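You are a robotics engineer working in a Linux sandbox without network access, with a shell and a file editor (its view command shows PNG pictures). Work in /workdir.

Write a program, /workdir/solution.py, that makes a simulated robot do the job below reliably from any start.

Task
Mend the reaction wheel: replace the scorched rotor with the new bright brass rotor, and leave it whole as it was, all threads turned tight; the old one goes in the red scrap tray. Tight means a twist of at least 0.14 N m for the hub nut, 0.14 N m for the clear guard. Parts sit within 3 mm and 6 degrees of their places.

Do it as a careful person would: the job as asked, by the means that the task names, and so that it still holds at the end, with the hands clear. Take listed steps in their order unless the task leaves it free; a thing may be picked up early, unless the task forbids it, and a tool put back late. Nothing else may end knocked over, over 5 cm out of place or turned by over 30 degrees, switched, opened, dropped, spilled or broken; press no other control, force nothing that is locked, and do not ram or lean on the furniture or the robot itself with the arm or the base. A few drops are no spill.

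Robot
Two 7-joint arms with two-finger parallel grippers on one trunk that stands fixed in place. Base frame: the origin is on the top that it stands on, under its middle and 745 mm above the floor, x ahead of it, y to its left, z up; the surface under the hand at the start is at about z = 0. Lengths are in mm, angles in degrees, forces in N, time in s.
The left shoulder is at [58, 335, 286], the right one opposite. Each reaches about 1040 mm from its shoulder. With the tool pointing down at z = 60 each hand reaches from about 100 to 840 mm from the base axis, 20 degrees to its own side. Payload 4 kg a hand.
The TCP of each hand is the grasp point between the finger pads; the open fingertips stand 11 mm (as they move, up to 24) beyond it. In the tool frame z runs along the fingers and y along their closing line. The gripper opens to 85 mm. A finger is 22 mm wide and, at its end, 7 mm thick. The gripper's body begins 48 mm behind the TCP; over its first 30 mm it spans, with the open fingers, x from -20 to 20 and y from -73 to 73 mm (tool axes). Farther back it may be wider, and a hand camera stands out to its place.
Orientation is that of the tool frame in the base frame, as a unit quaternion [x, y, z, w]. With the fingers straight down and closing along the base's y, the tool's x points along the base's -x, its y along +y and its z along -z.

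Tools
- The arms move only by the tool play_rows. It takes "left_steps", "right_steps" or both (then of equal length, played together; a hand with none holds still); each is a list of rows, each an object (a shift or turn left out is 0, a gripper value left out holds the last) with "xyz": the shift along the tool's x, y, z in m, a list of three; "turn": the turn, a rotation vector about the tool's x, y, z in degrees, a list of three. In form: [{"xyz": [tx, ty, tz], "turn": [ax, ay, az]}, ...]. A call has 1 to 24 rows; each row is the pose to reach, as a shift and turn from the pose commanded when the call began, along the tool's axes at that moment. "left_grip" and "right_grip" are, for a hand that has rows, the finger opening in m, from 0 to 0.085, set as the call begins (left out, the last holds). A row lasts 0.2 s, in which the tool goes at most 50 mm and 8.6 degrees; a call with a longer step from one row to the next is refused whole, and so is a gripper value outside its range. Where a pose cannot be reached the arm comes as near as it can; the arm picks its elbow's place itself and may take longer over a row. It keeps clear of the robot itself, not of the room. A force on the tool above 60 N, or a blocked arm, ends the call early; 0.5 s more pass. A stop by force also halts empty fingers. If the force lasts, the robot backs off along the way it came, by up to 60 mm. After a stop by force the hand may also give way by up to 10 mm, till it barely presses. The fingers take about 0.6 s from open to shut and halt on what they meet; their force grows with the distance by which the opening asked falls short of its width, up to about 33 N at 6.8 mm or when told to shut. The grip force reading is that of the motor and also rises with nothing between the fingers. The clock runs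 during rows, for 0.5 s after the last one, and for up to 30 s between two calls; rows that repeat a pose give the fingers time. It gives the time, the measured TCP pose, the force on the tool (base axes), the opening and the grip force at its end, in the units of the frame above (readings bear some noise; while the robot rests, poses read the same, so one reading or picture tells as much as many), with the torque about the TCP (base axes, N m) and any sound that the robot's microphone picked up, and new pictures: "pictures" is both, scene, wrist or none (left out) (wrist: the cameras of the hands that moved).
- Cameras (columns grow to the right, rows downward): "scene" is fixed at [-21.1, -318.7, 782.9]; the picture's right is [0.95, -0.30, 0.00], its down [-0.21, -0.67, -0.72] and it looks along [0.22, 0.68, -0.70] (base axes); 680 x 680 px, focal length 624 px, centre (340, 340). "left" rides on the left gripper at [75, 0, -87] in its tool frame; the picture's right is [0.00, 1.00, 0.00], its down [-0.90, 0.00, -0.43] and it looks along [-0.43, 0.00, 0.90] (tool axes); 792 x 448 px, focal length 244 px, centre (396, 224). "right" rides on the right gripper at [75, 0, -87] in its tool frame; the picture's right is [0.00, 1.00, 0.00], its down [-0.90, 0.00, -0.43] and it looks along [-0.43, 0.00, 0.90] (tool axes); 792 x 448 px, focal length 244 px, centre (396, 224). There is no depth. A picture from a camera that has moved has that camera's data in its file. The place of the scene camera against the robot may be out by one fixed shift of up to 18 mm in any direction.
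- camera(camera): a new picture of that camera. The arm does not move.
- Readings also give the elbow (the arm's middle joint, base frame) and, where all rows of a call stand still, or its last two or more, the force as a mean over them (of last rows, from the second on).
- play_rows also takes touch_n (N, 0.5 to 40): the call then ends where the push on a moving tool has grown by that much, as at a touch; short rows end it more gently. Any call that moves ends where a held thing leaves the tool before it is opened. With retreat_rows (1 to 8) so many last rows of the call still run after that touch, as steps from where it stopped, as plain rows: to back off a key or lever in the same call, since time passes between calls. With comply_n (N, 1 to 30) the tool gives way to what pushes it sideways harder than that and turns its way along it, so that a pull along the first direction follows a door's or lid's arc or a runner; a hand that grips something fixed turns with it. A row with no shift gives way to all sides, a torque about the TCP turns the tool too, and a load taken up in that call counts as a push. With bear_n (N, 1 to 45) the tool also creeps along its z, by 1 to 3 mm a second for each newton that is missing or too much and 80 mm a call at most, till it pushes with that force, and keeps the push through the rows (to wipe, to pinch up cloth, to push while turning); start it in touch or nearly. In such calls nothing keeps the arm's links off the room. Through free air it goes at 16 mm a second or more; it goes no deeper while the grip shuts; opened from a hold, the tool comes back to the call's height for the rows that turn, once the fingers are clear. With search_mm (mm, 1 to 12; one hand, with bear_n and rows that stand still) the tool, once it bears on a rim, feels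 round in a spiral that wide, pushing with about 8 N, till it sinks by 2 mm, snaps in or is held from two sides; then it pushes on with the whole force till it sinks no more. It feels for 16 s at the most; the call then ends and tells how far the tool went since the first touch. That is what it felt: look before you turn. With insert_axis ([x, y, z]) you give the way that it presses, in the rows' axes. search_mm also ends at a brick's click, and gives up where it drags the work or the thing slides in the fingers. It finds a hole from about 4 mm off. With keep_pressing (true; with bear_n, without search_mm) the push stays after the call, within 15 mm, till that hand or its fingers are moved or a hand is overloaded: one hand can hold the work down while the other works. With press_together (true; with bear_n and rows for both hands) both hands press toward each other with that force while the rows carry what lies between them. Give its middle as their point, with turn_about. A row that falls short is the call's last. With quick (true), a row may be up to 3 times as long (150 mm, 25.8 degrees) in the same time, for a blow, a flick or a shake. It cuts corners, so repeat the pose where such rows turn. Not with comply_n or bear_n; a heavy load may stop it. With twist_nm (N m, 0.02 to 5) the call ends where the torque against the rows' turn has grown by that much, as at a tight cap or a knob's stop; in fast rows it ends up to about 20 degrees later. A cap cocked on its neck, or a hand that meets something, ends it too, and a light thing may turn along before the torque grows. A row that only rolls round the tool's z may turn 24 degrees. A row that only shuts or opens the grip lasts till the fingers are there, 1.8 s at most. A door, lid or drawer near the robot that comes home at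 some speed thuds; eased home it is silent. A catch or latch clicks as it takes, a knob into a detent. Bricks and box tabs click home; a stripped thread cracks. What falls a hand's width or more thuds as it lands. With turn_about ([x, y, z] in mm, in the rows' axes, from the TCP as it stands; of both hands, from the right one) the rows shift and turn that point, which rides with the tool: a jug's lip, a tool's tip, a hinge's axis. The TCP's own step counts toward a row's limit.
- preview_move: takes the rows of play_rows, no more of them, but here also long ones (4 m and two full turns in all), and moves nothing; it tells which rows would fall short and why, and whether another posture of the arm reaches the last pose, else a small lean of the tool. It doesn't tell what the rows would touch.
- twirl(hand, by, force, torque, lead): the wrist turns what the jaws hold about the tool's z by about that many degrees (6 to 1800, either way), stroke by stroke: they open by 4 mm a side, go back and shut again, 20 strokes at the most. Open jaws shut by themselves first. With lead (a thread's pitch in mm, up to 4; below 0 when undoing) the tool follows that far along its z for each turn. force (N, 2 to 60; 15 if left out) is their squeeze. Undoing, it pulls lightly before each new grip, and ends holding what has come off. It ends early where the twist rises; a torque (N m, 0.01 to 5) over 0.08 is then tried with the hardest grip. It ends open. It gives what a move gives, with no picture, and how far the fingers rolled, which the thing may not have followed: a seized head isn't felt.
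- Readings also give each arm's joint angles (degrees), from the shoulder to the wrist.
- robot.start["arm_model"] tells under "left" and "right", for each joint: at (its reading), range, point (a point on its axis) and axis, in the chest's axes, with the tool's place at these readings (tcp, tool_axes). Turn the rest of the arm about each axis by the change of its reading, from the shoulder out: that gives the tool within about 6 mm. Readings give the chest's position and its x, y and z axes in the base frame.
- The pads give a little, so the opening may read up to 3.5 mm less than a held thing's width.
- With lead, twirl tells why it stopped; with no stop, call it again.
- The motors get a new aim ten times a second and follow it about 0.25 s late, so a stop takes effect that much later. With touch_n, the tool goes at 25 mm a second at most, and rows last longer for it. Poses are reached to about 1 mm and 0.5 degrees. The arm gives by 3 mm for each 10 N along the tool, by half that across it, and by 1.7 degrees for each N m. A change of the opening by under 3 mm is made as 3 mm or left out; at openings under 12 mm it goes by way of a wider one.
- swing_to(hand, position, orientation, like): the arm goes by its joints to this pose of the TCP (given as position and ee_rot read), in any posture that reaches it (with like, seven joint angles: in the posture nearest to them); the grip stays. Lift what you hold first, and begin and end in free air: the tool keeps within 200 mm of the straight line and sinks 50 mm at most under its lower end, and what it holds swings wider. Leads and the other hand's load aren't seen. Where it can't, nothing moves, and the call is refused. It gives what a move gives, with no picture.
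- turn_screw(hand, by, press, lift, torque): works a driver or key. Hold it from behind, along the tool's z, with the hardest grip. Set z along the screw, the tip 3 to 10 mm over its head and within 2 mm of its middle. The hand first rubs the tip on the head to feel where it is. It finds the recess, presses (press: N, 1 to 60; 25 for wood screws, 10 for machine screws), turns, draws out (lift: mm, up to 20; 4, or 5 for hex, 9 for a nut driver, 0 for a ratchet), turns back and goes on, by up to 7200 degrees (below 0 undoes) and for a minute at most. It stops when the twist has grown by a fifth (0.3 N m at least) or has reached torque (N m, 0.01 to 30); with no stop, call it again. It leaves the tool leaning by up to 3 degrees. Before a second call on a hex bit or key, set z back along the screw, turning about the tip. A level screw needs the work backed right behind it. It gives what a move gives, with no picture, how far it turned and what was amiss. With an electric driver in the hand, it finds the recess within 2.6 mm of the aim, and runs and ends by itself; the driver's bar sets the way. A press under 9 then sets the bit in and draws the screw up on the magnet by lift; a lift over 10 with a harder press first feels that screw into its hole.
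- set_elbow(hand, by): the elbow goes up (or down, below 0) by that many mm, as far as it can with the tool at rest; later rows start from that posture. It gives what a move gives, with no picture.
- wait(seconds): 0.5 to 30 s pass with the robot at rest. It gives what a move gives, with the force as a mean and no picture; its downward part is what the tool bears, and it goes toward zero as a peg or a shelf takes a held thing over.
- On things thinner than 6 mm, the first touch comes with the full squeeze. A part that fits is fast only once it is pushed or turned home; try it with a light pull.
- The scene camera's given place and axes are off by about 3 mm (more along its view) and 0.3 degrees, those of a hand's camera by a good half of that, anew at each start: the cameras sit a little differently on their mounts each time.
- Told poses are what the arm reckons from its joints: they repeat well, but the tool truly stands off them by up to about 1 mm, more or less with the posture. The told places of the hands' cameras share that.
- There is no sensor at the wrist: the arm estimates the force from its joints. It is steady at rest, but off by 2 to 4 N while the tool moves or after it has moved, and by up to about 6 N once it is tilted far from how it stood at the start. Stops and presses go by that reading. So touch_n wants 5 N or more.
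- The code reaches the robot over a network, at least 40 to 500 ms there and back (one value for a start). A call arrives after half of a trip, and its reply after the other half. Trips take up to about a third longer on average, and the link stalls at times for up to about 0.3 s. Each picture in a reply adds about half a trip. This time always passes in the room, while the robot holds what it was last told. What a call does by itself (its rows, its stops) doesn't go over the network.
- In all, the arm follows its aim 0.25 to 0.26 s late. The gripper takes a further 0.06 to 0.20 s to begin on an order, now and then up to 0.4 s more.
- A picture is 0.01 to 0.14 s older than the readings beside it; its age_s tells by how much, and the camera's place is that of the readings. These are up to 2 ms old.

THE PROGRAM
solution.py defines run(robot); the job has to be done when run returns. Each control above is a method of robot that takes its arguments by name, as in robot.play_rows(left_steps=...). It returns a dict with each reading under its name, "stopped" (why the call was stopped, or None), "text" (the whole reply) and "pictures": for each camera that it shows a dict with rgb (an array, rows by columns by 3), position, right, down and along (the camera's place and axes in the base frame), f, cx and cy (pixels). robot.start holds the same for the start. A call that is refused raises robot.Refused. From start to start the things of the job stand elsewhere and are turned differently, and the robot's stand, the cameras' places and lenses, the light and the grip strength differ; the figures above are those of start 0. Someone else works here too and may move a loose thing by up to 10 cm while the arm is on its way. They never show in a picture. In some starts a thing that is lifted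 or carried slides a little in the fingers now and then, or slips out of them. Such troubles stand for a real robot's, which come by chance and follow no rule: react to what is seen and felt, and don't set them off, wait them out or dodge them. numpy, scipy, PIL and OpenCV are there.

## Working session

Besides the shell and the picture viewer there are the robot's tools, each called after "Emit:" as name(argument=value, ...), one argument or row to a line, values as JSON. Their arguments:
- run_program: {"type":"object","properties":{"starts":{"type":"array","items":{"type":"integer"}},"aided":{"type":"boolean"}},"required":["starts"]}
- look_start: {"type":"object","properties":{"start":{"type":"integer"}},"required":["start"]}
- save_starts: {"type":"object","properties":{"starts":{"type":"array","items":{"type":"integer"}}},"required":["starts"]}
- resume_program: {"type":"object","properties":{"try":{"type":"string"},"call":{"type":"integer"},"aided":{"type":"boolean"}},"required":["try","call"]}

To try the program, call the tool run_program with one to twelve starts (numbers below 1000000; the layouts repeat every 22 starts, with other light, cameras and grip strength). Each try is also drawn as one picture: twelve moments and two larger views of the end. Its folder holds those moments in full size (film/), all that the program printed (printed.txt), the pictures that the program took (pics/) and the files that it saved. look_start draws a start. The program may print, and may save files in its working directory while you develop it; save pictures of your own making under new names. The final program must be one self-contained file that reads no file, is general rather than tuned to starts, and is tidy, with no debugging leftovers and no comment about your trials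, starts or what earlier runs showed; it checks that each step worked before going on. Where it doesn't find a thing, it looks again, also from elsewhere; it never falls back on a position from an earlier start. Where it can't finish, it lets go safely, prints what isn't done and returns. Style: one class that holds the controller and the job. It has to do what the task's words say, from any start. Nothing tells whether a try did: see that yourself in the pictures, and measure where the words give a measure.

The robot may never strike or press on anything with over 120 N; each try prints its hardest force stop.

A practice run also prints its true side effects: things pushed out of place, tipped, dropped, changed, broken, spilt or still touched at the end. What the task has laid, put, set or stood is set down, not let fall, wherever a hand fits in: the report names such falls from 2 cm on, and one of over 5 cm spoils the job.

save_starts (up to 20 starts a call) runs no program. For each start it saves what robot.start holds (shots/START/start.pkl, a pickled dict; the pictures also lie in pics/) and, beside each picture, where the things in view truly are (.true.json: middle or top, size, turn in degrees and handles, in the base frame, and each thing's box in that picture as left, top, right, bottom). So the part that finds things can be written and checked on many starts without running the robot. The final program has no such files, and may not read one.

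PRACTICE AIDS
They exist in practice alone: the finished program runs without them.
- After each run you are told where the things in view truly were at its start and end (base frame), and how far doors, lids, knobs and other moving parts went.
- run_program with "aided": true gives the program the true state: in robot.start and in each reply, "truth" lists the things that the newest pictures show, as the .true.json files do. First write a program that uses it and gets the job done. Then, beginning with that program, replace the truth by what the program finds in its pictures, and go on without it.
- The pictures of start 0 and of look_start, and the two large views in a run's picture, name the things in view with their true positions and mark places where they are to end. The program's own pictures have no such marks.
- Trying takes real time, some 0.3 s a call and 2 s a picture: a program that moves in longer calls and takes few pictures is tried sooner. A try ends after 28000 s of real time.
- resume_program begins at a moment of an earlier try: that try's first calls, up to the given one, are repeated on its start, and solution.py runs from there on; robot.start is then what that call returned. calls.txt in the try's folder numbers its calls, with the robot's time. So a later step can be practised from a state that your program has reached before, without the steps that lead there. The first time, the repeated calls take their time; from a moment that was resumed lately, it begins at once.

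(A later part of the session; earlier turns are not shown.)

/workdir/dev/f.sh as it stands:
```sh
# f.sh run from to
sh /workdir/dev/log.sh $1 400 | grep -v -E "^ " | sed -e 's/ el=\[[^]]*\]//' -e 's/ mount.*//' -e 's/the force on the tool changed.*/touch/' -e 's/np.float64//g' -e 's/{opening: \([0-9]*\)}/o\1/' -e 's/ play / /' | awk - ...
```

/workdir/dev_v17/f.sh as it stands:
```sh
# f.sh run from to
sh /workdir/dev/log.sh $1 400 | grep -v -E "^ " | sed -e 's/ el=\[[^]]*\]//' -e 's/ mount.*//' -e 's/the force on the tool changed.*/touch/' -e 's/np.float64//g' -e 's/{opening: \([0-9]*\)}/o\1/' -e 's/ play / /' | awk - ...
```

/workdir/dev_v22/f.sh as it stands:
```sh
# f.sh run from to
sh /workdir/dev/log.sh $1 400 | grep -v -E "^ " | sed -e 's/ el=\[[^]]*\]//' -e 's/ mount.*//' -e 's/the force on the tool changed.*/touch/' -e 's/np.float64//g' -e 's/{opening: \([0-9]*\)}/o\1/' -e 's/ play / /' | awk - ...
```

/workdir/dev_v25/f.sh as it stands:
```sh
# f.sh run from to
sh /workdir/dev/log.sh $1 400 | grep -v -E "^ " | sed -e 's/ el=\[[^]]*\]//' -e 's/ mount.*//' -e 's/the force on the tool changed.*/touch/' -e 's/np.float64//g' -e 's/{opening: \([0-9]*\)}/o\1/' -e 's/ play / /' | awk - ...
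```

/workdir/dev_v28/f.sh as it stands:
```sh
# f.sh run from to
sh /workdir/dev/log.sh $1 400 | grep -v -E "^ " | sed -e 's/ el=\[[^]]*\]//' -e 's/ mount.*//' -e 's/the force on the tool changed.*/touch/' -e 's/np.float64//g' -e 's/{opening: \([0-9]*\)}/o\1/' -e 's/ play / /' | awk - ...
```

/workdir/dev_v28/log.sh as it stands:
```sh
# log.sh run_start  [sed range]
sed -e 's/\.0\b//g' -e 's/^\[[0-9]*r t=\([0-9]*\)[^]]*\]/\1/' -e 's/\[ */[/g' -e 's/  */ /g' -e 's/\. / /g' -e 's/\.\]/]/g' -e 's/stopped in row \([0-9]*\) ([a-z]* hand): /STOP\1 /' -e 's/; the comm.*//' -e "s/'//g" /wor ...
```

Emit:
run_program(
  starts=[154,155,156,157,158,159,161,163,165,168,171,175],
  aided=true,
)

```text
start 154: the program ran to its end; ended at 932 s after 510 calls; force stops 0; side effects: none; picture: runs/029_start154/film.png
truly, at the start (base frame, mm): wheel motor base middle [189.0, 367.0, 34.0], turned -99.0 degrees; bright brass rotor middle [166.0, 67.0, 8.0], turned 88.0 degrees; encoder disc middle [189.0, 367.0, 52.0], turned -99.0 degrees; hub nut middle [189.0, 367.0, 65.0], turned -99.0 degrees; clear guard middle [189.0, 367.0, 55.0], turned -99.0 degrees; scorched rotor middle [189.0, 367.0, 38.0], turned -99.0 degrees; scrap top [75.0, 195.0, 4.0], turned 14.0 degrees; leaflet middle [402.0, 346.0, 133.0], turned -82.0 degrees; bronze filter middle [355.0, -305.0, 22.0], turned -90.0 degrees; red scrap tray middle [75.0, 195.0, 15.0], turned 14.0 degrees
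truly, at the end (base frame, mm): wheel motor base middle [191.0, 368.0, 34.0], turned -98.0 degrees; bright brass rotor middle [193.0, 302.0, 27.0], turned 31.0 degrees; encoder disc middle [252.0, 243.0, 6.0], turned -40.0 degrees; hub nut middle [91.0, 127.0, 11.0], turned 110.0 degrees; clear guard middle [272.0, 125.0, 44.0], turned 24.0 degrees; scorched rotor middle [181.0, 272.0, 8.0], turned 94.0 degrees; scrap top [75.0, 195.0, 4.0], turned 14.0 degrees; leaflet middle [402.0, 346.0, 133.0], turned -82.0 degrees; red scrap tray middle [75.0, 195.0, 15.0], turned 14.0 degrees; bronze filter middle [355.0, -305.0, 22.0], turned -90.0 degrees
[t=242] RESULT guard from r=45 z=182 to r=256 tilt=92 z=[-12.0, 100.0] guess 216,279 first 9..11 over 12..14 snaps 15..17
[t=464] RESULT nut from r=6 z=105 to r=1 tilt=0 z=[67.0, 79.0] guess 189,368 first 19..19 over 20..19 snaps 20..19
[t=494] RESULT nut from r=38 z=90 to r=140 tilt=0 z=[0.0, 12.0] guess 201,293 first 21..21 over 22..21 snaps 22..21
[t=585] RESULT nut from r=22 z=105 to r=261 tilt=90 z=[-5.0, 27.0] guess 200,301 first 24..26 over 27..29 snaps 30..32
[t=626] RESULT disc from r=7 z=108 to r=1 tilt=0 z=[46.0, 59.0] guess 189,368 first 34..34 over 35..34 snaps 35..34
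[t=699] RESULT disc from r=21 z=108 to r=140 tilt=180 z=[0.0, 13.0] guess 201,300 first 36..38 over 39..41 snaps 42..44
[t=741] RESULT scorched rotor from r=7 z=102 to r=1 tilt=0 z=[30.0, 46.0] guess 189,368 first 46..46 over 47..46 snaps 47..46
[t=811] RESULT scorched rotor from r=23 z=101 to r=97 tilt=180 z=[0.0, 16.0] guess 188,295 first 48..50 over 51..50 snaps 51..53
[t=854] RESULT brass rotor from r=7 z=102 to r=2 tilt=0 z=[30.0, 46.0] guess 190,369 first 56..56 over 57..56 snaps 57..56
[t=932] RESULT brass rotor from r=55 z=77 to r=66 tilt=5 z=[15.0, 38.0] guess 195,250 first 58..60 over 61..63 snaps 64..66

start 155: the program ran to its end; ended at 742 s after 461 calls; force stops 0; side effects: none; picture: runs/029_start155/film.png
truly, at the start (base frame, mm): wheel motor base middle [249.0, 186.0, 34.0], turned -112.0 degrees; bright brass rotor middle [29.0, 200.0, 8.0], turned 84.0 degrees; encoder disc middle [249.0, 186.0, 52.0], turned -112.0 degrees; hub nut middle [249.0, 186.0, 65.0], turned -112.0 degrees; clear guard middle [249.0, 186.0, 55.0], turned -112.0 degrees; scorched rotor middle [249.0, 186.0, 38.0], turned -112.0 degrees; scrap top [371.0, 427.0, 4.0], turned -118.0 degrees; leaflet middle [383.0, -12.0, 133.0], turned -126.0 degrees; red scrap tray middle [371.0, 427.0, 15.0], turned -118.0 degrees
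truly, at the end (base frame, mm): wheel motor base middle [248.0, 187.0, 34.0], turned -110.0 degrees; bright brass rotor middle [224.0, 117.0, 16.0], turned 26.0 degrees; encoder disc middle [351.0, 248.0, 6.0], turned 32.0 degrees; hub nut middle [338.0, 134.0, 6.0], turned 136.0 degrees; clear guard middle [371.0, 321.0, 44.0], turned 21.0 degrees; scorched rotor middle [320.0, 180.0, 17.0], turned -116.0 degrees; leaflet middle [383.0, -12.0, 133.0], turned -126.0 degrees; red scrap tray middle [372.0, 432.0, 15.0], turned -117.0 degrees
[t=194] RESULT guard from r=49 z=180 to r=176 tilt=146 z=[-22.0, 110.0] guess 304,258 first 9..11 over 12..14 snaps 15..17
[t=388] RESULT nut from r=7 z=105 to r=1 tilt=0 z=[67.0, 79.0] guess 249,186 first 19..19 over 20..19 snaps 20..19
[t=462] RESULT nut from r=40 z=92 to r=103 tilt=180 z=[0.0, 12.0] guess 340,206 first 21..23 over 24..26 snaps 27..29
[t=479] RESULT disc from r=7 z=108 to r=1 tilt=0 z=[46.0, 59.0] guess 248,186 first 31..31 over 32..31 snaps 32..31
[t=542] RESULT disc from r=22 z=106 to r=120 tilt=180 z=[0.0, 13.0] guess 322,203 first 33..35 over 36..38 snaps 39..41
[t=561] RESULT scorched rotor from r=7 z=102 to r=1 tilt=0 z=[30.0, 46.0] guess 248,187 first 43..43 over 44..43 snaps 44..43
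[t=603] RESULT scorched rotor from r=56 z=74 to r=72 tilt=19 z=[-1.0, 35.0] guess 359,204 first 45..47 over 48..47 snaps 48..50
[t=670] RESULT brass rotor from r=7 z=102 to r=1 tilt=0 z=[30.0, 46.0] guess 249,187 first 55..55 over 56..55 snaps 56..55
[t=742] RESULT brass rotor from r=53 z=77 to r=74 tilt=18 z=[-4.0, 36.0] guess 203,94 first 57..59 over 60..62 snaps 63..65

start 156: the program ran to its end; ended at 742 s after 452 calls; force stops 0; side effects: rw nut on the floor; picture: runs/029_start156/film.png
truly, at the start (base frame, mm): wheel motor base middle [53.0, -179.0, 34.0], turned 92.0 degrees; bright brass rotor middle [170.0, -223.0, 8.0], turned -48.0 degrees; encoder disc middle [53.0, -179.0, 52.0], turned 92.0 degrees; hub nut middle [53.0, -179.0, 65.0], turned 92.0 degrees; clear guard middle [53.0, -179.0, 55.0], turned 92.0 degrees; scorched rotor middle [53.0, -179.0, 38.0], turned 92.0 degrees; scrap top [208.0, -478.0, 4.0], turned 67.0 degrees; red scrap tray middle [208.0, -478.0, 15.0], turned 67.0 degrees
truly, at the end (base frame, mm): wheel motor base middle [51.0, -179.0, 34.0], turned 92.0 degrees; bright brass rotor middle [100.0, -170.0, 28.0], turned 148.0 degrees; encoder disc middle [128.0, -217.0, 13.0], turned -81.0 degrees; hub nut middle [234.0, 140.0, -734.0], turned 108.0 degrees; clear guard middle [172.0, -22.0, 44.0], turned 145.0 degrees; scorched rotor middle [141.0, -168.0, 8.0], turned 90.0 degrees; scrap top [208.0, -478.0, 4.0], turned 67.0 degrees; red scrap tray middle [208.0, -478.0, 15.0], turned 67.0 degrees; leaflet middle [-242.0, -310.0, 133.0], turned 75.0 degrees
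[t=236] RESULT guard from r=69 z=164 to r=198 tilt=146 z=[-25.0, 114.0] guess 125,-93 first 9..11 over 12..14 snaps 15..17
[t=508] RESULT nut from r=7 z=105 to r=1 tilt=0 z=[67.0, 79.0] guess 52,-181 first 19..19 over 20..19 snaps 20..19
[t=537] RESULT nut unseen
[t=561] RESULT disc from r=7 z=108 to r=1 tilt=0 z=[46.0, 59.0] guess 52,-181 first 23..23 over 24..23 snaps 24..23
[t=602] RESULT disc from r=23 z=108 to r=79 tilt=25 z=[-1.0, 27.0] guess 119,-166 first 25..27 over 28..27 snaps 28..30
[t=624] RESULT scorched rotor from r=7 z=102 to r=1 tilt=0 z=[30.0, 46.0] guess 52,-181 first 32..32 over 33..32 snaps 33..32
[t=668] RESULT scorched rotor from r=41 z=90 to r=91 tilt=180 z=[0.0, 16.0] guess 134,-163 first 34..36 over 37..36 snaps 37..39
[t=697] RESULT brass rotor from r=7 z=102 to r=2 tilt=0 z=[30.0, 46.0] guess 51,-181 first 42..42 over 43..42 snaps 43..42
[t=742] RESULT brass rotor from r=54 z=72 to r=51 tilt=8 z=[14.0, 41.0] guess 125,-176 first 44..46 over 47..46 snaps 47..49

start 157: the program ran to its end; ended at 752 s after 411 calls; force stops 0; side effects: none; picture: runs/029_start157/film.png
truly, at the start (base frame, mm): wheel motor base middle [247.0, 320.0, 34.0], turned -174.0 degrees; bright brass rotor middle [78.0, 194.0, 8.0], turned 75.0 degrees; encoder disc middle [247.0, 320.0, 52.0], turned -174.0 degrees; hub nut middle [247.0, 320.0, 65.0], turned -174.0 degrees; clear guard middle [247.0, 320.0, 55.0], turned -174.0 degrees; scorched rotor middle [247.0, 320.0, 38.0], turned -174.0 degrees; scrap top [340.0, 503.0, 4.0], turned -132.0 degrees; leaflet middle [365.0, 101.0, 133.0], turned -144.0 degrees; red scrap tray middle [340.0, 503.0, 15.0], turned -132.0 degrees
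truly, at the end (base frame, mm): wheel motor base middle [251.0, 315.0, 34.0], turned -173.0 degrees; bright brass rotor middle [181.0, 277.0, 16.0], turned 146.0 degrees; encoder disc middle [236.0, 204.0, 6.0], turned 0.0 degrees; hub nut middle [141.0, 267.0, 11.0], turned -150.0 degrees; clear guard middle [208.0, 148.0, 44.0], turned 144.0 degrees; scorched rotor middle [168.0, 222.0, 8.0], turned 91.0 degrees; scrap top [340.0, 503.0, 4.0], turned -132.0 degrees; leaflet middle [366.0, 100.0, 133.0], turned -144.0 degrees; red scrap tray middle [340.0, 503.0, 15.0], turned -132.0 degrees
[t=219] RESULT guard from r=68 z=165 to r=161 tilt=146 z=[-18.0, 107.0] guess 217,223 first 9..11 over 12..14 snaps 15..17
[t=412] RESULT nut from r=7 z=105 to r=0 tilt=0 z=[67.0, 79.0] guess 248,317 first 19..19 over 20..19 snaps 20..19
[t=497] RESULT nut from r=38 z=88 to r=102 tilt=90 z=[-5.0, 27.0] guess 185,245 first 21..23 over 24..26 snaps 27..29
[t=531] RESULT disc from r=7 z=108 to r=2 tilt=0 z=[46.0, 59.0] guess 249,315 first 31..31 over 32..31 snaps 32..31
[t=575] RESULT disc from r=38 z=89 to r=86 tilt=174 z=[-1.0, 16.0] guess 182,246 first 33..35 over 36..35 snaps 36..38
[t=596] RESULT scorched rotor from r=7 z=102 to r=1 tilt=0 z=[30.0, 46.0] guess 250,315 first 40..40 over 41..40 snaps 41..40
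[t=641] RESULT scorched rotor from r=23 z=102 to r=124 tilt=180 z=[0.0, 16.0] guess 200,260 first 42..44 over 45..44 snaps 45..47
[t=668] RESULT brass rotor from r=7 z=102 to r=2 tilt=0 z=[30.0, 46.0] guess 251,315 first 50..50 over 51..50 snaps 51..50
[t=752] RESULT brass rotor from r=74 z=62 to r=80 tilt=17 z=[-3.0, 35.0] guess 172,225 first 52..54 over 55..57 snaps 58..60

start 158: the program ran to its end; ended at 219 s after 111 calls; force stops 0; side effects: none; picture: runs/029_start158/film.png
truly, at the start (base frame, mm): wheel motor base middle [179.0, 140.0, 34.0], turned -119.0 degrees; bright brass rotor middle [11.0, 160.0, 8.0], turned 31.0 degrees; encoder disc middle [179.0, 140.0, 52.0], turned -119.0 degrees; clear guard middle [179.0, 140.0, 55.0], turned -119.0 degrees; scorched rotor middle [179.0, 140.0, 38.0], turned -119.0 degrees; scrap top [209.0, 342.0, 4.0], turned 133.0 degrees; leaflet middle [474.0, 152.0, 133.0], turned -74.0 degrees; bronze filter middle [355.0, -305.0, 22.0], turned -90.0 degrees; red scrap tray middle [209.0, 342.0, 15.0], turned 133.0 degrees
truly, at the end (base frame, mm): wheel motor base middle [177.0, 140.0, 34.0], turned -119.0 degrees; bright brass rotor middle [11.0, 160.0, 8.0], turned 31.0 degrees; encoder disc middle [177.0, 140.0, 52.0], turned -119.0 degrees; hub nut middle [177.0, 140.0, 65.0], turned -119.0 degrees; clear guard middle [181.0, 110.0, 70.0], turned -75.0 degrees; scorched rotor middle [177.0, 140.0, 38.0], turned -119.0 degrees; scrap top [209.0, 342.0, 4.0], turned 133.0 degrees; red scrap tray middle [209.0, 342.0, 15.0], turned 133.0 degrees; leaflet middle [474.0, 152.0, 133.0], turned -74.0 degrees; bronze filter middle [355.0, -305.0, 22.0], turned -90.0 degrees
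[t=218] RESULT guard from r=35 z=181 to r=31 tilt=24 z=[9.0, 130.0] guess 181,54 first 9..11 over 12..14 snaps 15..17

start 159: the program ran to its end; ended at 217 s after 109 calls; force stops 0; side effects: none; picture: runs/029_start159/film.png
truly, at the start (base frame, mm): wheel motor base middle [140.0, 85.0, 34.0], turned -70.0 degrees; bright brass rotor middle [55.0, 203.0, 8.0], turned -16.0 degrees; encoder disc middle [140.0, 85.0, 52.0], turned -70.0 degrees; clear guard middle [140.0, 85.0, 55.0], turned -70.0 degrees; scorched rotor middle [140.0, 85.0, 38.0], turned -70.0 degrees; scrap top [284.0, 310.0, 4.0], turned -105.0 degrees; leaflet middle [393.0, 18.0, 133.0], turned -132.0 degrees; red scrap tray middle [284.0, 310.0, 15.0], turned -105.0 degrees
truly, at the end (base frame, mm): wheel motor base middle [140.0, 85.0, 34.0], turned -70.0 degrees; bright brass rotor middle [55.0, 203.0, 8.0], turned -16.0 degrees; encoder disc middle [140.0, 85.0, 52.0], turned -70.0 degrees; hub nut middle [140.0, 85.0, 65.0], turned -70.0 degrees; clear guard middle [114.0, 89.0, 69.0], turned -70.0 degrees; scorched rotor middle [140.0, 85.0, 38.0], turned -70.0 degrees; scrap top [284.0, 310.0, 4.0], turned -105.0 degrees; leaflet middle [393.0, 18.0, 133.0], turned -132.0 degrees; red scrap tray middle [284.0, 310.0, 15.0], turned -105.0 degrees
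[t=217] RESULT guard from r=33 z=180 to r=25 tilt=23 z=[5.0, 133.0] guess 59,109 first 9..11 over 12..14 snaps 15..17

start 161: the program ran to its end; ended at 791 s after 439 calls; force stops 1, the hardest at 60 N; side effects: none; picture: runs/029_start161/film.png
truly, at the start (base frame, mm): wheel motor base middle [282.0, 233.0, 34.0], turned 171.0 degrees; bright brass rotor middle [171.0, 362.0, 8.0], turned 55.0 degrees; encoder disc middle [282.0, 233.0, 52.0], turned 171.0 degrees; hub nut middle [282.0, 233.0, 65.0], turned 171.0 degrees; clear guard middle [282.0, 233.0, 55.0], turned 171.0 degrees; scorched rotor middle [282.0, 233.0, 38.0], turned 171.0 degrees; scrap top [365.0, 411.0, 4.0], turned -149.0 degrees; leaflet middle [462.0, 51.0, 133.0], turned -142.0 degrees; red scrap tray middle [365.0, 411.0, 15.0], turned -149.0 degrees
truly, at the end (base frame, mm): wheel motor base middle [282.0, 232.0, 34.0], turned 171.0 degrees; bright brass rotor middle [143.0, 171.0, 8.0], turned 120.0 degrees; encoder disc middle [313.0, 304.0, 13.0], turned 171.0 degrees; hub nut middle [377.0, 123.0, 6.0], turned -66.0 degrees; clear guard middle [488.0, 255.0, 44.0], turned -124.0 degrees; scorched rotor middle [270.0, 140.0, 8.0], turned 169.0 degrees; scrap top [365.0, 412.0, 4.0], turned -148.0 degrees; leaflet middle [462.0, 51.0, 133.0], turned -142.0 degrees; bronze filter middle [-35.0, -255.0, 22.0], turned -135.0 degrees; red scrap tray middle [365.0, 412.0, 15.0], turned -148.0 degrees
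[t=202] RESULT guard from r=50 z=176 to r=206 tilt=146 z=[-22.0, 110.0] guess 369,251 first 9..11 over 12..14 snaps 15..17
[t=410] RESULT nut from r=6 z=105 to r=1 tilt=0 z=[67.0, 79.0] guess 284,232 first 19..19 over 20..19 snaps 20..19
[t=435] RESULT nut from r=40 z=91 to r=155 tilt=0 z=[0.0, 12.0] guess 363,221 first 21..21 over 22..21 snaps 22..21
[t=550] RESULT nut from r=37 z=88 to r=143 tilt=180 z=[0.0, 12.0] guess 348,222 first 26..28 over 29..31 snaps 32..34
[t=572] RESULT disc from r=7 z=108 to r=2 tilt=0 z=[46.0, 59.0] guess 284,232 first 36..36 over 37..36 snaps 37..36
[t=644] RESULT disc from r=68 z=68 to r=77 tilt=22 z=[0.0, 25.0] guess 374,318 first 38..40 over 41..43 snaps 44..46
[t=668] RESULT scorched rotor from r=7 z=102 to r=2 tilt=0 z=[30.0, 46.0] guess 284,231 first 48..48 over 49..48 snaps 49..48
[t=714] RESULT scorched rotor from r=42 z=97 to r=93 tilt=180 z=[0.0, 16.0] guess 254,151 first 50..52 over 53..52 snaps 53..55
[t=788] EXC brass rotor      self.clasp(name)     ~~~~~~~~~~^^^^^^   File "solution.py", line 1077, in clasp     raise Trouble(f"the fingers didn't get the {name}") <run_path>.Trouble: the fingers didn't get the brass rotor

start 163: the program ran to its end; ended at 639 s after 383 calls; force stops 0; side effects: rw guard on the floor; picture: runs/029_start163/film.png
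truly, at the start (base frame, mm): wheel motor base middle [140.0, 21.0, 34.0], turned 98.0 degrees; bright brass rotor middle [278.0, 0.0, 8.0], turned 72.0 degrees; encoder disc middle [140.0, 21.0, 52.0], turned 98.0 degrees; clear guard middle [140.0, 21.0, 55.0], turned 98.0 degrees; scorched rotor middle [140.0, 21.0, 38.0], turned 98.0 degrees; scrap top [148.0, -182.0, 4.0], turned 93.0 degrees; red scrap tray middle [148.0, -182.0, 15.0], turned 93.0 degrees
truly, at the end (base frame, mm): wheel motor base middle [139.0, 22.0, 34.0], turned 99.0 degrees; bright brass rotor middle [256.0, 90.0, 8.0], turned 57.0 degrees; encoder disc middle [247.0, 25.0, 6.0], turned 86.0 degrees; hub nut middle [262.0, 195.0, 11.0], turned -133.0 degrees; scorched rotor middle [126.0, -19.0, 28.0], turned 88.0 degrees; scrap top [148.0, -182.0, 4.0], turned 93.0 degrees; red scrap tray middle [148.0, -182.0, 15.0], turned 93.0 degrees; microfibre cloth middle [-199.0, -899.0, 223.0], its own corners [[-360.0, -1073.0, 223.0], [-37.0, -1058.0, 224.0], [-45.0, -735.0, 223.0], [-368.0, -750.0, 225.0]], 100% lying open; top tool chest drawer middle [-94.0, -900.0, 112.0], slid to 0.0 (shut 0.0, open 375.0)
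truly, parts that move: top tool chest drawer slides from 0 (shut) to 375 (open) mm: 0 at the start, 0 to 0 on the way, 0 at the end
[t=154] RESULT guard unseen
[t=340] RESULT nut from r=7 z=105 to r=1 tilt=0 z=[67.0, 79.0] guess 139,22 first 13..13 over 14..13 snaps 14..13
[t=423] RESULT nut from r=40 z=88 to r=213 tilt=90 z=[-5.0, 27.0] guess 157,113 first 15..17 over 18..20 snaps 21..23
[t=442] RESULT disc from r=6 z=105 to r=0 tilt=0 z=[46.0, 59.0] guess 139,22 first 25..25 over 26..25 snaps 26..25
[t=501] RESULT disc from r=55 z=78 to r=108 tilt=162 z=[-4.0, 22.0] guess 238,76 first 27..29 over 30..32 snaps 33..35
[t=531] RESULT scorched rotor from r=7 z=100 to r=1 tilt=0 z=[30.0, 46.0] guess 139,22 first 37..37 over 38..37 snaps 38..37
[t=597] RESULT scorched rotor from r=68 z=88 to r=43 tilt=19 z=[10.0, 47.0] guess 80,-102 first 39..41 over 42..44 snaps 45..47
[t=623] EXC brass rotor ^^^^^^^^^^^^^^^^^^^^^^^^^^^^^^^^^^^^^^^^^^^^^^^^^^^^^   File "solution.py", line 976, in sight_wheel     raise Trouble("the wheel isn't where it was") <run_path>.Trouble: the wheel isn't where it was

start 165: the program ran to its end; ended at 728 s after 403 calls; force stops 0; side effects: none; picture: runs/029_start165/film.png
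truly, at the start (base frame, mm): wheel motor base middle [261.0, 220.0, 34.0], turned -177.0 degrees; bright brass rotor middle [112.0, 146.0, 8.0], turned 42.0 degrees; encoder disc middle [261.0, 220.0, 52.0], turned -177.0 degrees; hub nut middle [261.0, 220.0, 65.0], turned -177.0 degrees; clear guard middle [261.0, 220.0, 55.0], turned -177.0 degrees; scorched rotor middle [261.0, 220.0, 38.0], turned -177.0 degrees; scrap top [354.0, 411.0, 4.0], turned -144.0 degrees; leaflet middle [519.0, 118.0, 133.0], turned -122.0 degrees; red scrap tray middle [354.0, 411.0, 15.0], turned -144.0 degrees
truly, at the end (base frame, mm): wheel motor base middle [258.0, 221.0, 34.0], turned -177.0 degrees; bright brass rotor middle [-11.0, 176.0, 8.0], turned 173.0 degrees; encoder disc middle [153.0, 84.0, 6.0], turned 135.0 degrees; hub nut middle [313.0, 136.0, 11.0], turned -119.0 degrees; clear guard middle [275.0, -49.0, 44.0], turned -179.0 degrees; scorched rotor middle [261.0, 112.0, 8.0], turned -168.0 degrees; scrap top [354.0, 411.0, 4.0], turned -144.0 degrees; bronze filter middle [-35.0, -255.0, 22.0], turned -135.0 degrees; red scrap tray middle [354.0, 411.0, 15.0], turned -144.0 degrees
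[t=224] RESULT guard from r=55 z=175 to r=270 tilt=92 z=[-21.0, 109.0] guess 261,122 first 9..11 over 12..14 snaps 15..17
[t=442] RESULT nut from r=7 z=105 to r=0 tilt=0 z=[67.0, 79.0] guess 260,221 first 19..19 over 20..19 snaps 20..19
[t=489] RESULT nut from r=55 z=74 to r=101 tilt=90 z=[-5.0, 27.0] guess 296,152 first 21..23 over 24..23 snaps 24..26
[t=510] RESULT disc from r=7 z=108 to r=1 tilt=0 z=[46.0, 59.0] guess 259,222 first 28..28 over 29..28 snaps 29..28
[t=584] RESULT disc from r=54 z=75 to r=173 tilt=180 z=[0.0, 13.0] guess 175,143 first 30..32 over 33..35 snaps 36..38
[t=618] RESULT scorched rotor from r=6 z=102 to r=1 tilt=0 z=[30.0, 46.0] guess 259,221 first 40..40 over 41..40 snaps 41..40
[t=663] RESULT scorched rotor from r=23 z=102 to r=109 tilt=180 z=[0.0, 16.0] guess 265,149 first 42..44 over 45..44 snaps 45..47
[t=726] EXC brass rotor  super().play(places, turns, **k)                 ~~~~~~~~~~~~^^^^^^^^^^^^^^^^^^^^   File "solution.py", line 181, in play     raise Dropped(name) <run_path>.Dropped: the brass rotor left the fingers

start 168: the program ran to its end; ended at 717 s after 437 calls; force stops 0; side effects: none; picture: runs/029_start168/film.png
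truly, at the start (base frame, mm): wheel motor base middle [344.0, 312.0, 34.0], turned -105.0 degrees; bright brass rotor middle [40.0, 132.0, 8.0], turned -12.0 degrees; encoder disc middle [344.0, 312.0, 52.0], turned -105.0 degrees; hub nut middle [344.0, 312.0, 65.0], turned -105.0 degrees; clear guard middle [344.0, 312.0, 55.0], turned -105.0 degrees; scorched rotor middle [344.0, 312.0, 38.0], turned -105.0 degrees; scrap top [306.0, 542.0, 4.0], turned -125.0 degrees; leaflet middle [474.0, 79.0, 133.0], turned -134.0 degrees; red scrap tray middle [306.0, 542.0, 15.0], turned -125.0 degrees
truly, at the end (base frame, mm): wheel motor base middle [344.0, 312.0, 34.0], turned -105.0 degrees; bright brass rotor middle [430.0, 333.0, 15.0], turned 171.0 degrees; encoder disc middle [441.0, 416.0, 6.0], turned -49.0 degrees; hub nut middle [483.0, 338.0, 11.0], turned -171.0 degrees; clear guard middle [329.0, 157.0, 44.0], turned 122.0 degrees; scorched rotor middle [417.0, 425.0, 16.0], turned 60.0 degrees; scrap top [306.0, 542.0, 4.0], turned -125.0 degrees; leaflet middle [475.0, 79.0, 133.0], turned -133.0 degrees; red scrap tray middle [306.0, 542.0, 15.0], turned -125.0 degrees
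[t=200] RESULT guard from r=54 z=174 to r=156 tilt=146 z=[-20.0, 108.0] guess 318,218 first 9..11 over 12..14 snaps 15..17
[t=376] RESULT nut from r=7 z=105 to r=0 tilt=0 z=[67.0, 79.0] guess 345,312 first 19..19 over 20..19 snaps 20..19
[t=422] RESULT nut from r=55 z=74 to r=104 tilt=90 z=[-5.0, 27.0] guess 444,311 first 21..23 over 24..23 snaps 24..26
[t=441] RESULT disc from r=7 z=108 to r=0 tilt=0 z=[46.0, 59.0] guess 345,312 first 28..28 over 29..28 snaps 29..28
[t=504] RESULT disc from r=21 z=108 to r=75 tilt=32 z=[0.0, 30.0] guess 377,370 first 30..32 over 33..35 snaps 36..38
[t=522] RESULT scorched rotor from r=7 z=102 to r=1 tilt=0 z=[30.0, 46.0] guess 345,312 first 40..40 over 41..40 snaps 41..40
[t=588] RESULT scorched rotor from r=40 z=96 to r=135 tilt=162 z=[-1.0, 33.0] guess 384,387 first 42..44 over 45..47 snaps 48..50
[t=652] RESULT brass rotor from r=6 z=102 to r=0 tilt=0 z=[30.0, 46.0] guess 344,312 first 55..55 over 56..55 snaps 56..55
[t=717] RESULT brass rotor from r=41 z=93 to r=89 tilt=164 z=[-1.0, 31.0] guess 427,338 first 57..59 over 60..62 snaps 63..65

start 171: the program ran to its end; ended at 914 s after 457 calls; force stops 0; side effects: none; picture: runs/029_start171/film.png
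truly, at the start (base frame, mm): wheel motor base middle [243.0, 153.0, 34.0], turned -116.0 degrees; bright brass rotor middle [93.0, -20.0, 8.0], turned -10.0 degrees; encoder disc middle [243.0, 153.0, 52.0], turned -116.0 degrees; hub nut middle [243.0, 153.0, 65.0], turned -116.0 degrees; clear guard middle [243.0, 153.0, 55.0], turned -116.0 degrees; scorched rotor middle [243.0, 153.0, 38.0], turned -116.0 degrees; scrap top [70.0, 134.0, 4.0], turned 103.0 degrees; leaflet middle [492.0, 202.0, 133.0], turned -88.0 degrees
truly, at the end (base frame, mm): wheel motor base middle [243.0, 153.0, 34.0], turned -116.0 degrees; bright brass rotor middle [248.0, -21.0, 8.0], turned 113.0 degrees; encoder disc middle [290.0, 210.0, 14.0], turned 144.0 degrees; hub nut middle [360.0, 8.0, 11.0], turned 168.0 degrees; clear guard middle [390.0, -76.0, 44.0], turned -149.0 degrees; scorched rotor middle [255.0, 104.0, 26.0], turned -122.0 degrees; scrap top [70.0, 134.0, 4.0], turned 103.0 degrees; red scrap tray middle [70.0, 134.0, 15.0], turned 103.0 degrees; leaflet middle [492.0, 202.0, 133.0], turned -88.0 degrees; bronze filter middle [355.0, -405.0, 22.0], turned -90.0 degrees
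[t=233] RESULT guard from r=54 z=178 to r=272 tilt=92 z=[-20.0, 109.0] guess 294,71 first 9..11 over 12..14 snaps 15..17
[t=459] RESULT nut from r=7 z=105 to r=0 tilt=0 z=[67.0, 79.0] guess 243,153 first 19..19 over 20..19 snaps 20..19
[t=552] RESULT nut from r=22 z=105 to r=186 tilt=90 z=[-5.0, 27.0] guess 293,103 first 21..23 over 24..26 snaps 27..29
[t=577] RESULT disc from r=7 z=108 to r=1 tilt=0 z=[46.0, 59.0] guess 243,153 first 31..31 over 32..31 snaps 32..31
[t=601] RESULT disc from r=52 z=81 to r=141 tilt=0 z=[0.0, 13.0] guess 314,76 first 33..33 over 34..33 snaps 34..33
[t=630] RESULT disc from r=65 z=68 to r=62 tilt=0 z=[12.0, 25.0] guess 288,46 first 36..36 over 37..36 snaps 37..36
[t=716] RESULT disc from r=73 z=68 to r=73 tilt=27 z=[-1.0, 29.0] guess 310,260 first 39..41 over 42..44 snaps 45..47
[t=739] RESULT scorched rotor from r=7 z=102 to r=1 tilt=0 z=[30.0, 46.0] guess 243,153 first 49..49 over 50..49 snaps 50..49
[t=830] RESULT scorched rotor from r=53 z=73 to r=51 tilt=14 z=[9.0, 43.0] guess 256,47 first 51..53 over 54..56 snaps 57..59
[t=893] EXC brass rotor ^^^^^^^^^^^^^^^^^^^^^^^^^^^^^^^^^^^^^^^^^^^^^^^^^^^^^   File "solution.py", line 976, in sight_wheel     raise Trouble("the wheel isn't where it was") <run_path>.Trouble: the wheel isn't where it was

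start 175: the program ran to its end; ended at 749 s after 442 calls; force stops 0; side effects: none; picture: runs/029_start175/film.png
truly, at the start (base frame, mm): wheel motor base middle [162.0, 194.0, 34.0], turned -132.0 degrees; bright brass rotor middle [211.0, 346.0, 8.0], turned -18.0 degrees; encoder disc middle [162.0, 194.0, 52.0], turned -132.0 degrees; hub nut middle [162.0, 194.0, 65.0], turned -132.0 degrees; clear guard middle [162.0, 194.0, 55.0], turned -132.0 degrees; scorched rotor middle [162.0, 194.0, 38.0], turned -132.0 degrees; scrap top [334.0, 483.0, 4.0], turned -122.0 degrees; leaflet middle [438.0, 51.0, 133.0], turned -140.0 degrees; red scrap tray middle [334.0, 483.0, 15.0], turned -122.0 degrees
truly, at the end (base frame, mm): wheel motor base middle [162.0, 193.0, 34.0], turned -131.0 degrees; bright brass rotor middle [202.0, 270.0, 21.0], turned -56.0 degrees; encoder disc middle [67.0, 180.0, 7.0], turned -68.0 degrees; hub nut middle [128.0, 110.0, 11.0], turned -47.0 degrees; clear guard middle [140.0, -3.0, 44.0], turned 83.0 degrees; scorched rotor middle [235.0, 234.0, 15.0], turned -120.0 degrees; scrap top [334.0, 483.0, 4.0], turned -122.0 degrees; red scrap tray middle [334.0, 483.0, 15.0], turned -122.0 degrees; leaflet middle [438.0, 51.0, 133.0], turned -140.0 degrees
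[t=196] RESULT guard from r=52 z=175 to r=198 tilt=146 z=[-26.0, 115.0] guess 144,99 first 9..11 over 12..14 snaps 15..17
[t=386] RESULT nut from r=7 z=105 to r=0 tilt=0 z=[67.0, 79.0] guess 161,194 first 19..19 over 20..19 snaps 20..19
[t=414] RESULT nut from r=70 z=62 to r=57 tilt=0 z=[12.0, 24.0] guess 92,142 first 21..21 over 22..21 snaps 22..21
[t=486] RESULT nut from r=38 z=86 to r=90 tilt=90 z=[-5.0, 27.0] guess 109,116 first 26..28 over 29..28 snaps 29..31
[t=505] RESULT disc from r=7 z=108 to r=0 tilt=0 z=[46.0, 59.0] guess 161,194 first 33..33 over 34..33 snaps 34..33
[t=552] RESULT disc from r=54 z=77 to r=95 tilt=174 z=[-1.0, 16.0] guess 69,176 first 35..37 over 38..37 snaps 38..40
[t=572] RESULT scorched rotor from r=7 z=102 to r=2 tilt=0 z=[30.0, 46.0] guess 161,194 first 42..42 over 43..42 snaps 43..42
[t=619] RESULT scorched rotor from r=21 z=102 to r=39 tilt=21 z=[9.0, 49.0] guess 227,214 first 44..46 over 47..46 snaps 47..49
[t=645] RESULT brass rotor from r=8 z=102 to r=1 tilt=0 z=[30.0, 46.0] guess 162,193 first 52..52 over 53..52 snaps 53..52
[t=668] RESULT brass rotor from r=40 z=89 to r=144 tilt=0 z=[0.0, 16.0] guess 222,271 first 54..54 over 55..54 snaps 55..54
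[t=748] RESULT brass rotor from r=73 z=62 to r=87 tilt=30 z=[-3.0, 45.0] guess 243,302 first 57..59 over 60..62 snaps 63..65
```

```bash
cd /workdir/dev; sh f.sh 029_start161 735 800 170 | head -50
```

```text
736 17 o70 r p=[175.5 362.4 60 ] h=10 F=[-0.9 0.8 0.8] Tz=0.14 w=70 
738 1 r p=[176 362.1 44.5] h=11 F=[-0.8 -0.1 -1.1] Tz=0.12 w=70 
738 1 r p=[176.1 362.3 45 ] h=11 F=[-0.7 0 -0.7] Tz=0.13 w=70 
739 1 r p=[175.2 362.3 45.3] h=11 F=[-0.9 -0.1 -0.9] Tz=0.11 w=70 
742 9 {touch_n: 8} r p=[175.4 362.9 22.9] h=11 F=[-1.9 -0.6 0.1] Tz=0.14 w=70 
743 1 r p=[175.4 363.1 23.4] h=11 F=[-1.7 -0.6 0.1] Tz=0.14 w=70 
744 1 r p=[175.4 363 23.3] h=11 F=[-1.8 -0.5 0.1] Tz=0.14 w=70 
746 2 o0 r p=[175.7 363.1 24.4] h=11 F=[-2.4 0.4 2.1] Tz=0.04 w=54.4 
748 6 r p=[175.8 363.1 47.4] h=11 F=[0.3 -1 -3.8] Tz=-0.06 w=54.4 
748 > park (left, 0)
748 > hover [159.6 75.2 0 ] ([160.2 77.8 23.2],76,-10) (24, 50, 90)
753 18 r p=[141.3 2.2 48.3] h=76 F=[0.4 -1.2 -3.4] Tz=0 w=54.4 
755 elbow [50 42 -37] [66 36 -14] r p=[141.3 2.2 47.8] h=76 F=[0.4 -0.5 -3.3] Tz=0.03 w=54.4 
755 snap 57 wheel [282, 232, 34] y171 | brass rotor [140, -2, 31] y120 | disc [313, 304, 13] y171 | nut [377, 123, 6] y-66 | guard [488, 255, 44] y-124 | scorched rotor [
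755 > set_down [159.6 75.2 0 ] 76.2 -10
758 6 r p=[160.2 78 46.9] h=76 F=[-2.2 0 -2.4] Tz=0.22 w=54.4 
759 1 r p=[160.3 78 42.6] h=76 F=[-1.7 -0.8 -2.4] Tz=0.26 w=54.4 
762 11 {touch_n: 6} r p=[160.4 77.4 24.4] h=76 F=[0.4 -0.7 -3.8] Tz=0.09 w=54 STOP11 touch
762 < lower 7.19
763 2 o70 r p=[160.5 77.6 24.4] h=76 F=[0.4 -0.6 -0.8] Tz=0.09 w=70.8 
765 6 r p=[160.4 78 59 ] h=76 F=[-0.3 0.8 0 ] Tz=-0.06 w=70.8 
765 < set_down True
771 22 r p=[229.3 -249.1 400.7] h=-0 F=[-0.9 -0.6 -0.1] Tz=-0.02 w=70.8 
771 > sight_part brass rotor ([159.8 74.8 21.6],-69,0)
771 > hover [159.8 74.8 0 ] ([159.8 74.8 21.6],-69,0)
777 23 o85 l p=[131.4 144.3 81.6] h=-69 F=[-0.1 -0.1 1.8] Tz=-0.02 w=84.8 
777 snap 58 wheel [282, 232, 34] y171 | brass rotor [159, 73, 8] y121 | disc [313, 304, 13] y171 | nut [377, 123, 6] y-66 | guard [488, 255, 44] y-124 | scorched rotor [2
777 > see_part  brass rotor [159.8 74.8 0 ] .
777 < outline (array([159.8, 71.2, 0 ]), (1))
777 < see_part [159.8 71.2 0 ]
777 < sight_part .
777 > take brass rotor [159.8 71.2 0 ] -68.67 0
779 2 o70 l p=[160.1 70.9 58.2] h=-69 F=[0.1 0.2 0.3] Tz=0.01 w=70 
780 1 l p=[159.3 71.8 44 ] h=-69 F=[-0.6 0.1 1.1] Tz=0.08 w=70 
781 1 l p=[159.4 71.6 44.2] h=-69 F=[-0.6 0.1 1 ] Tz=0.08 w=70 
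784 9 {touch_n: 8} l p=[159.5 71.5 21.8] h=-69 F=[-0.1 -1.6 0.4] Tz=0.02 w=70 
785 1 l p=[159.6 71.5 21.9] h=-69 F=[0 -1.6 0.6] Tz=0.02 w=70 
786 2 o0 l p=[160 71.3 24.2] h=-69 F=[-0.3 -0.9 -0.3] Tz=0.01 w=0 STOP1 the force on the tool passed its limit at 60 N (the readings are from after the 
788 2 o70 l p=[159.9 71.2 24.2] h=-69 F=[-0.4 -1 -0.4] Tz=0.01 w=70.8 
788 ## EXC brass rotor self.clasp(name) ~~~~~~~~~~^^^^^^ File "solution.py", line 1077, in clasp raise Trouble(f"the fingers didnt get the {name}") <run_path>.Trouble: th
790 6 l p=[160.1 71.1 83.7] h=-69 F=[-0.6 0.2 -2.8] Tz=-0.08 w=70.8 
```

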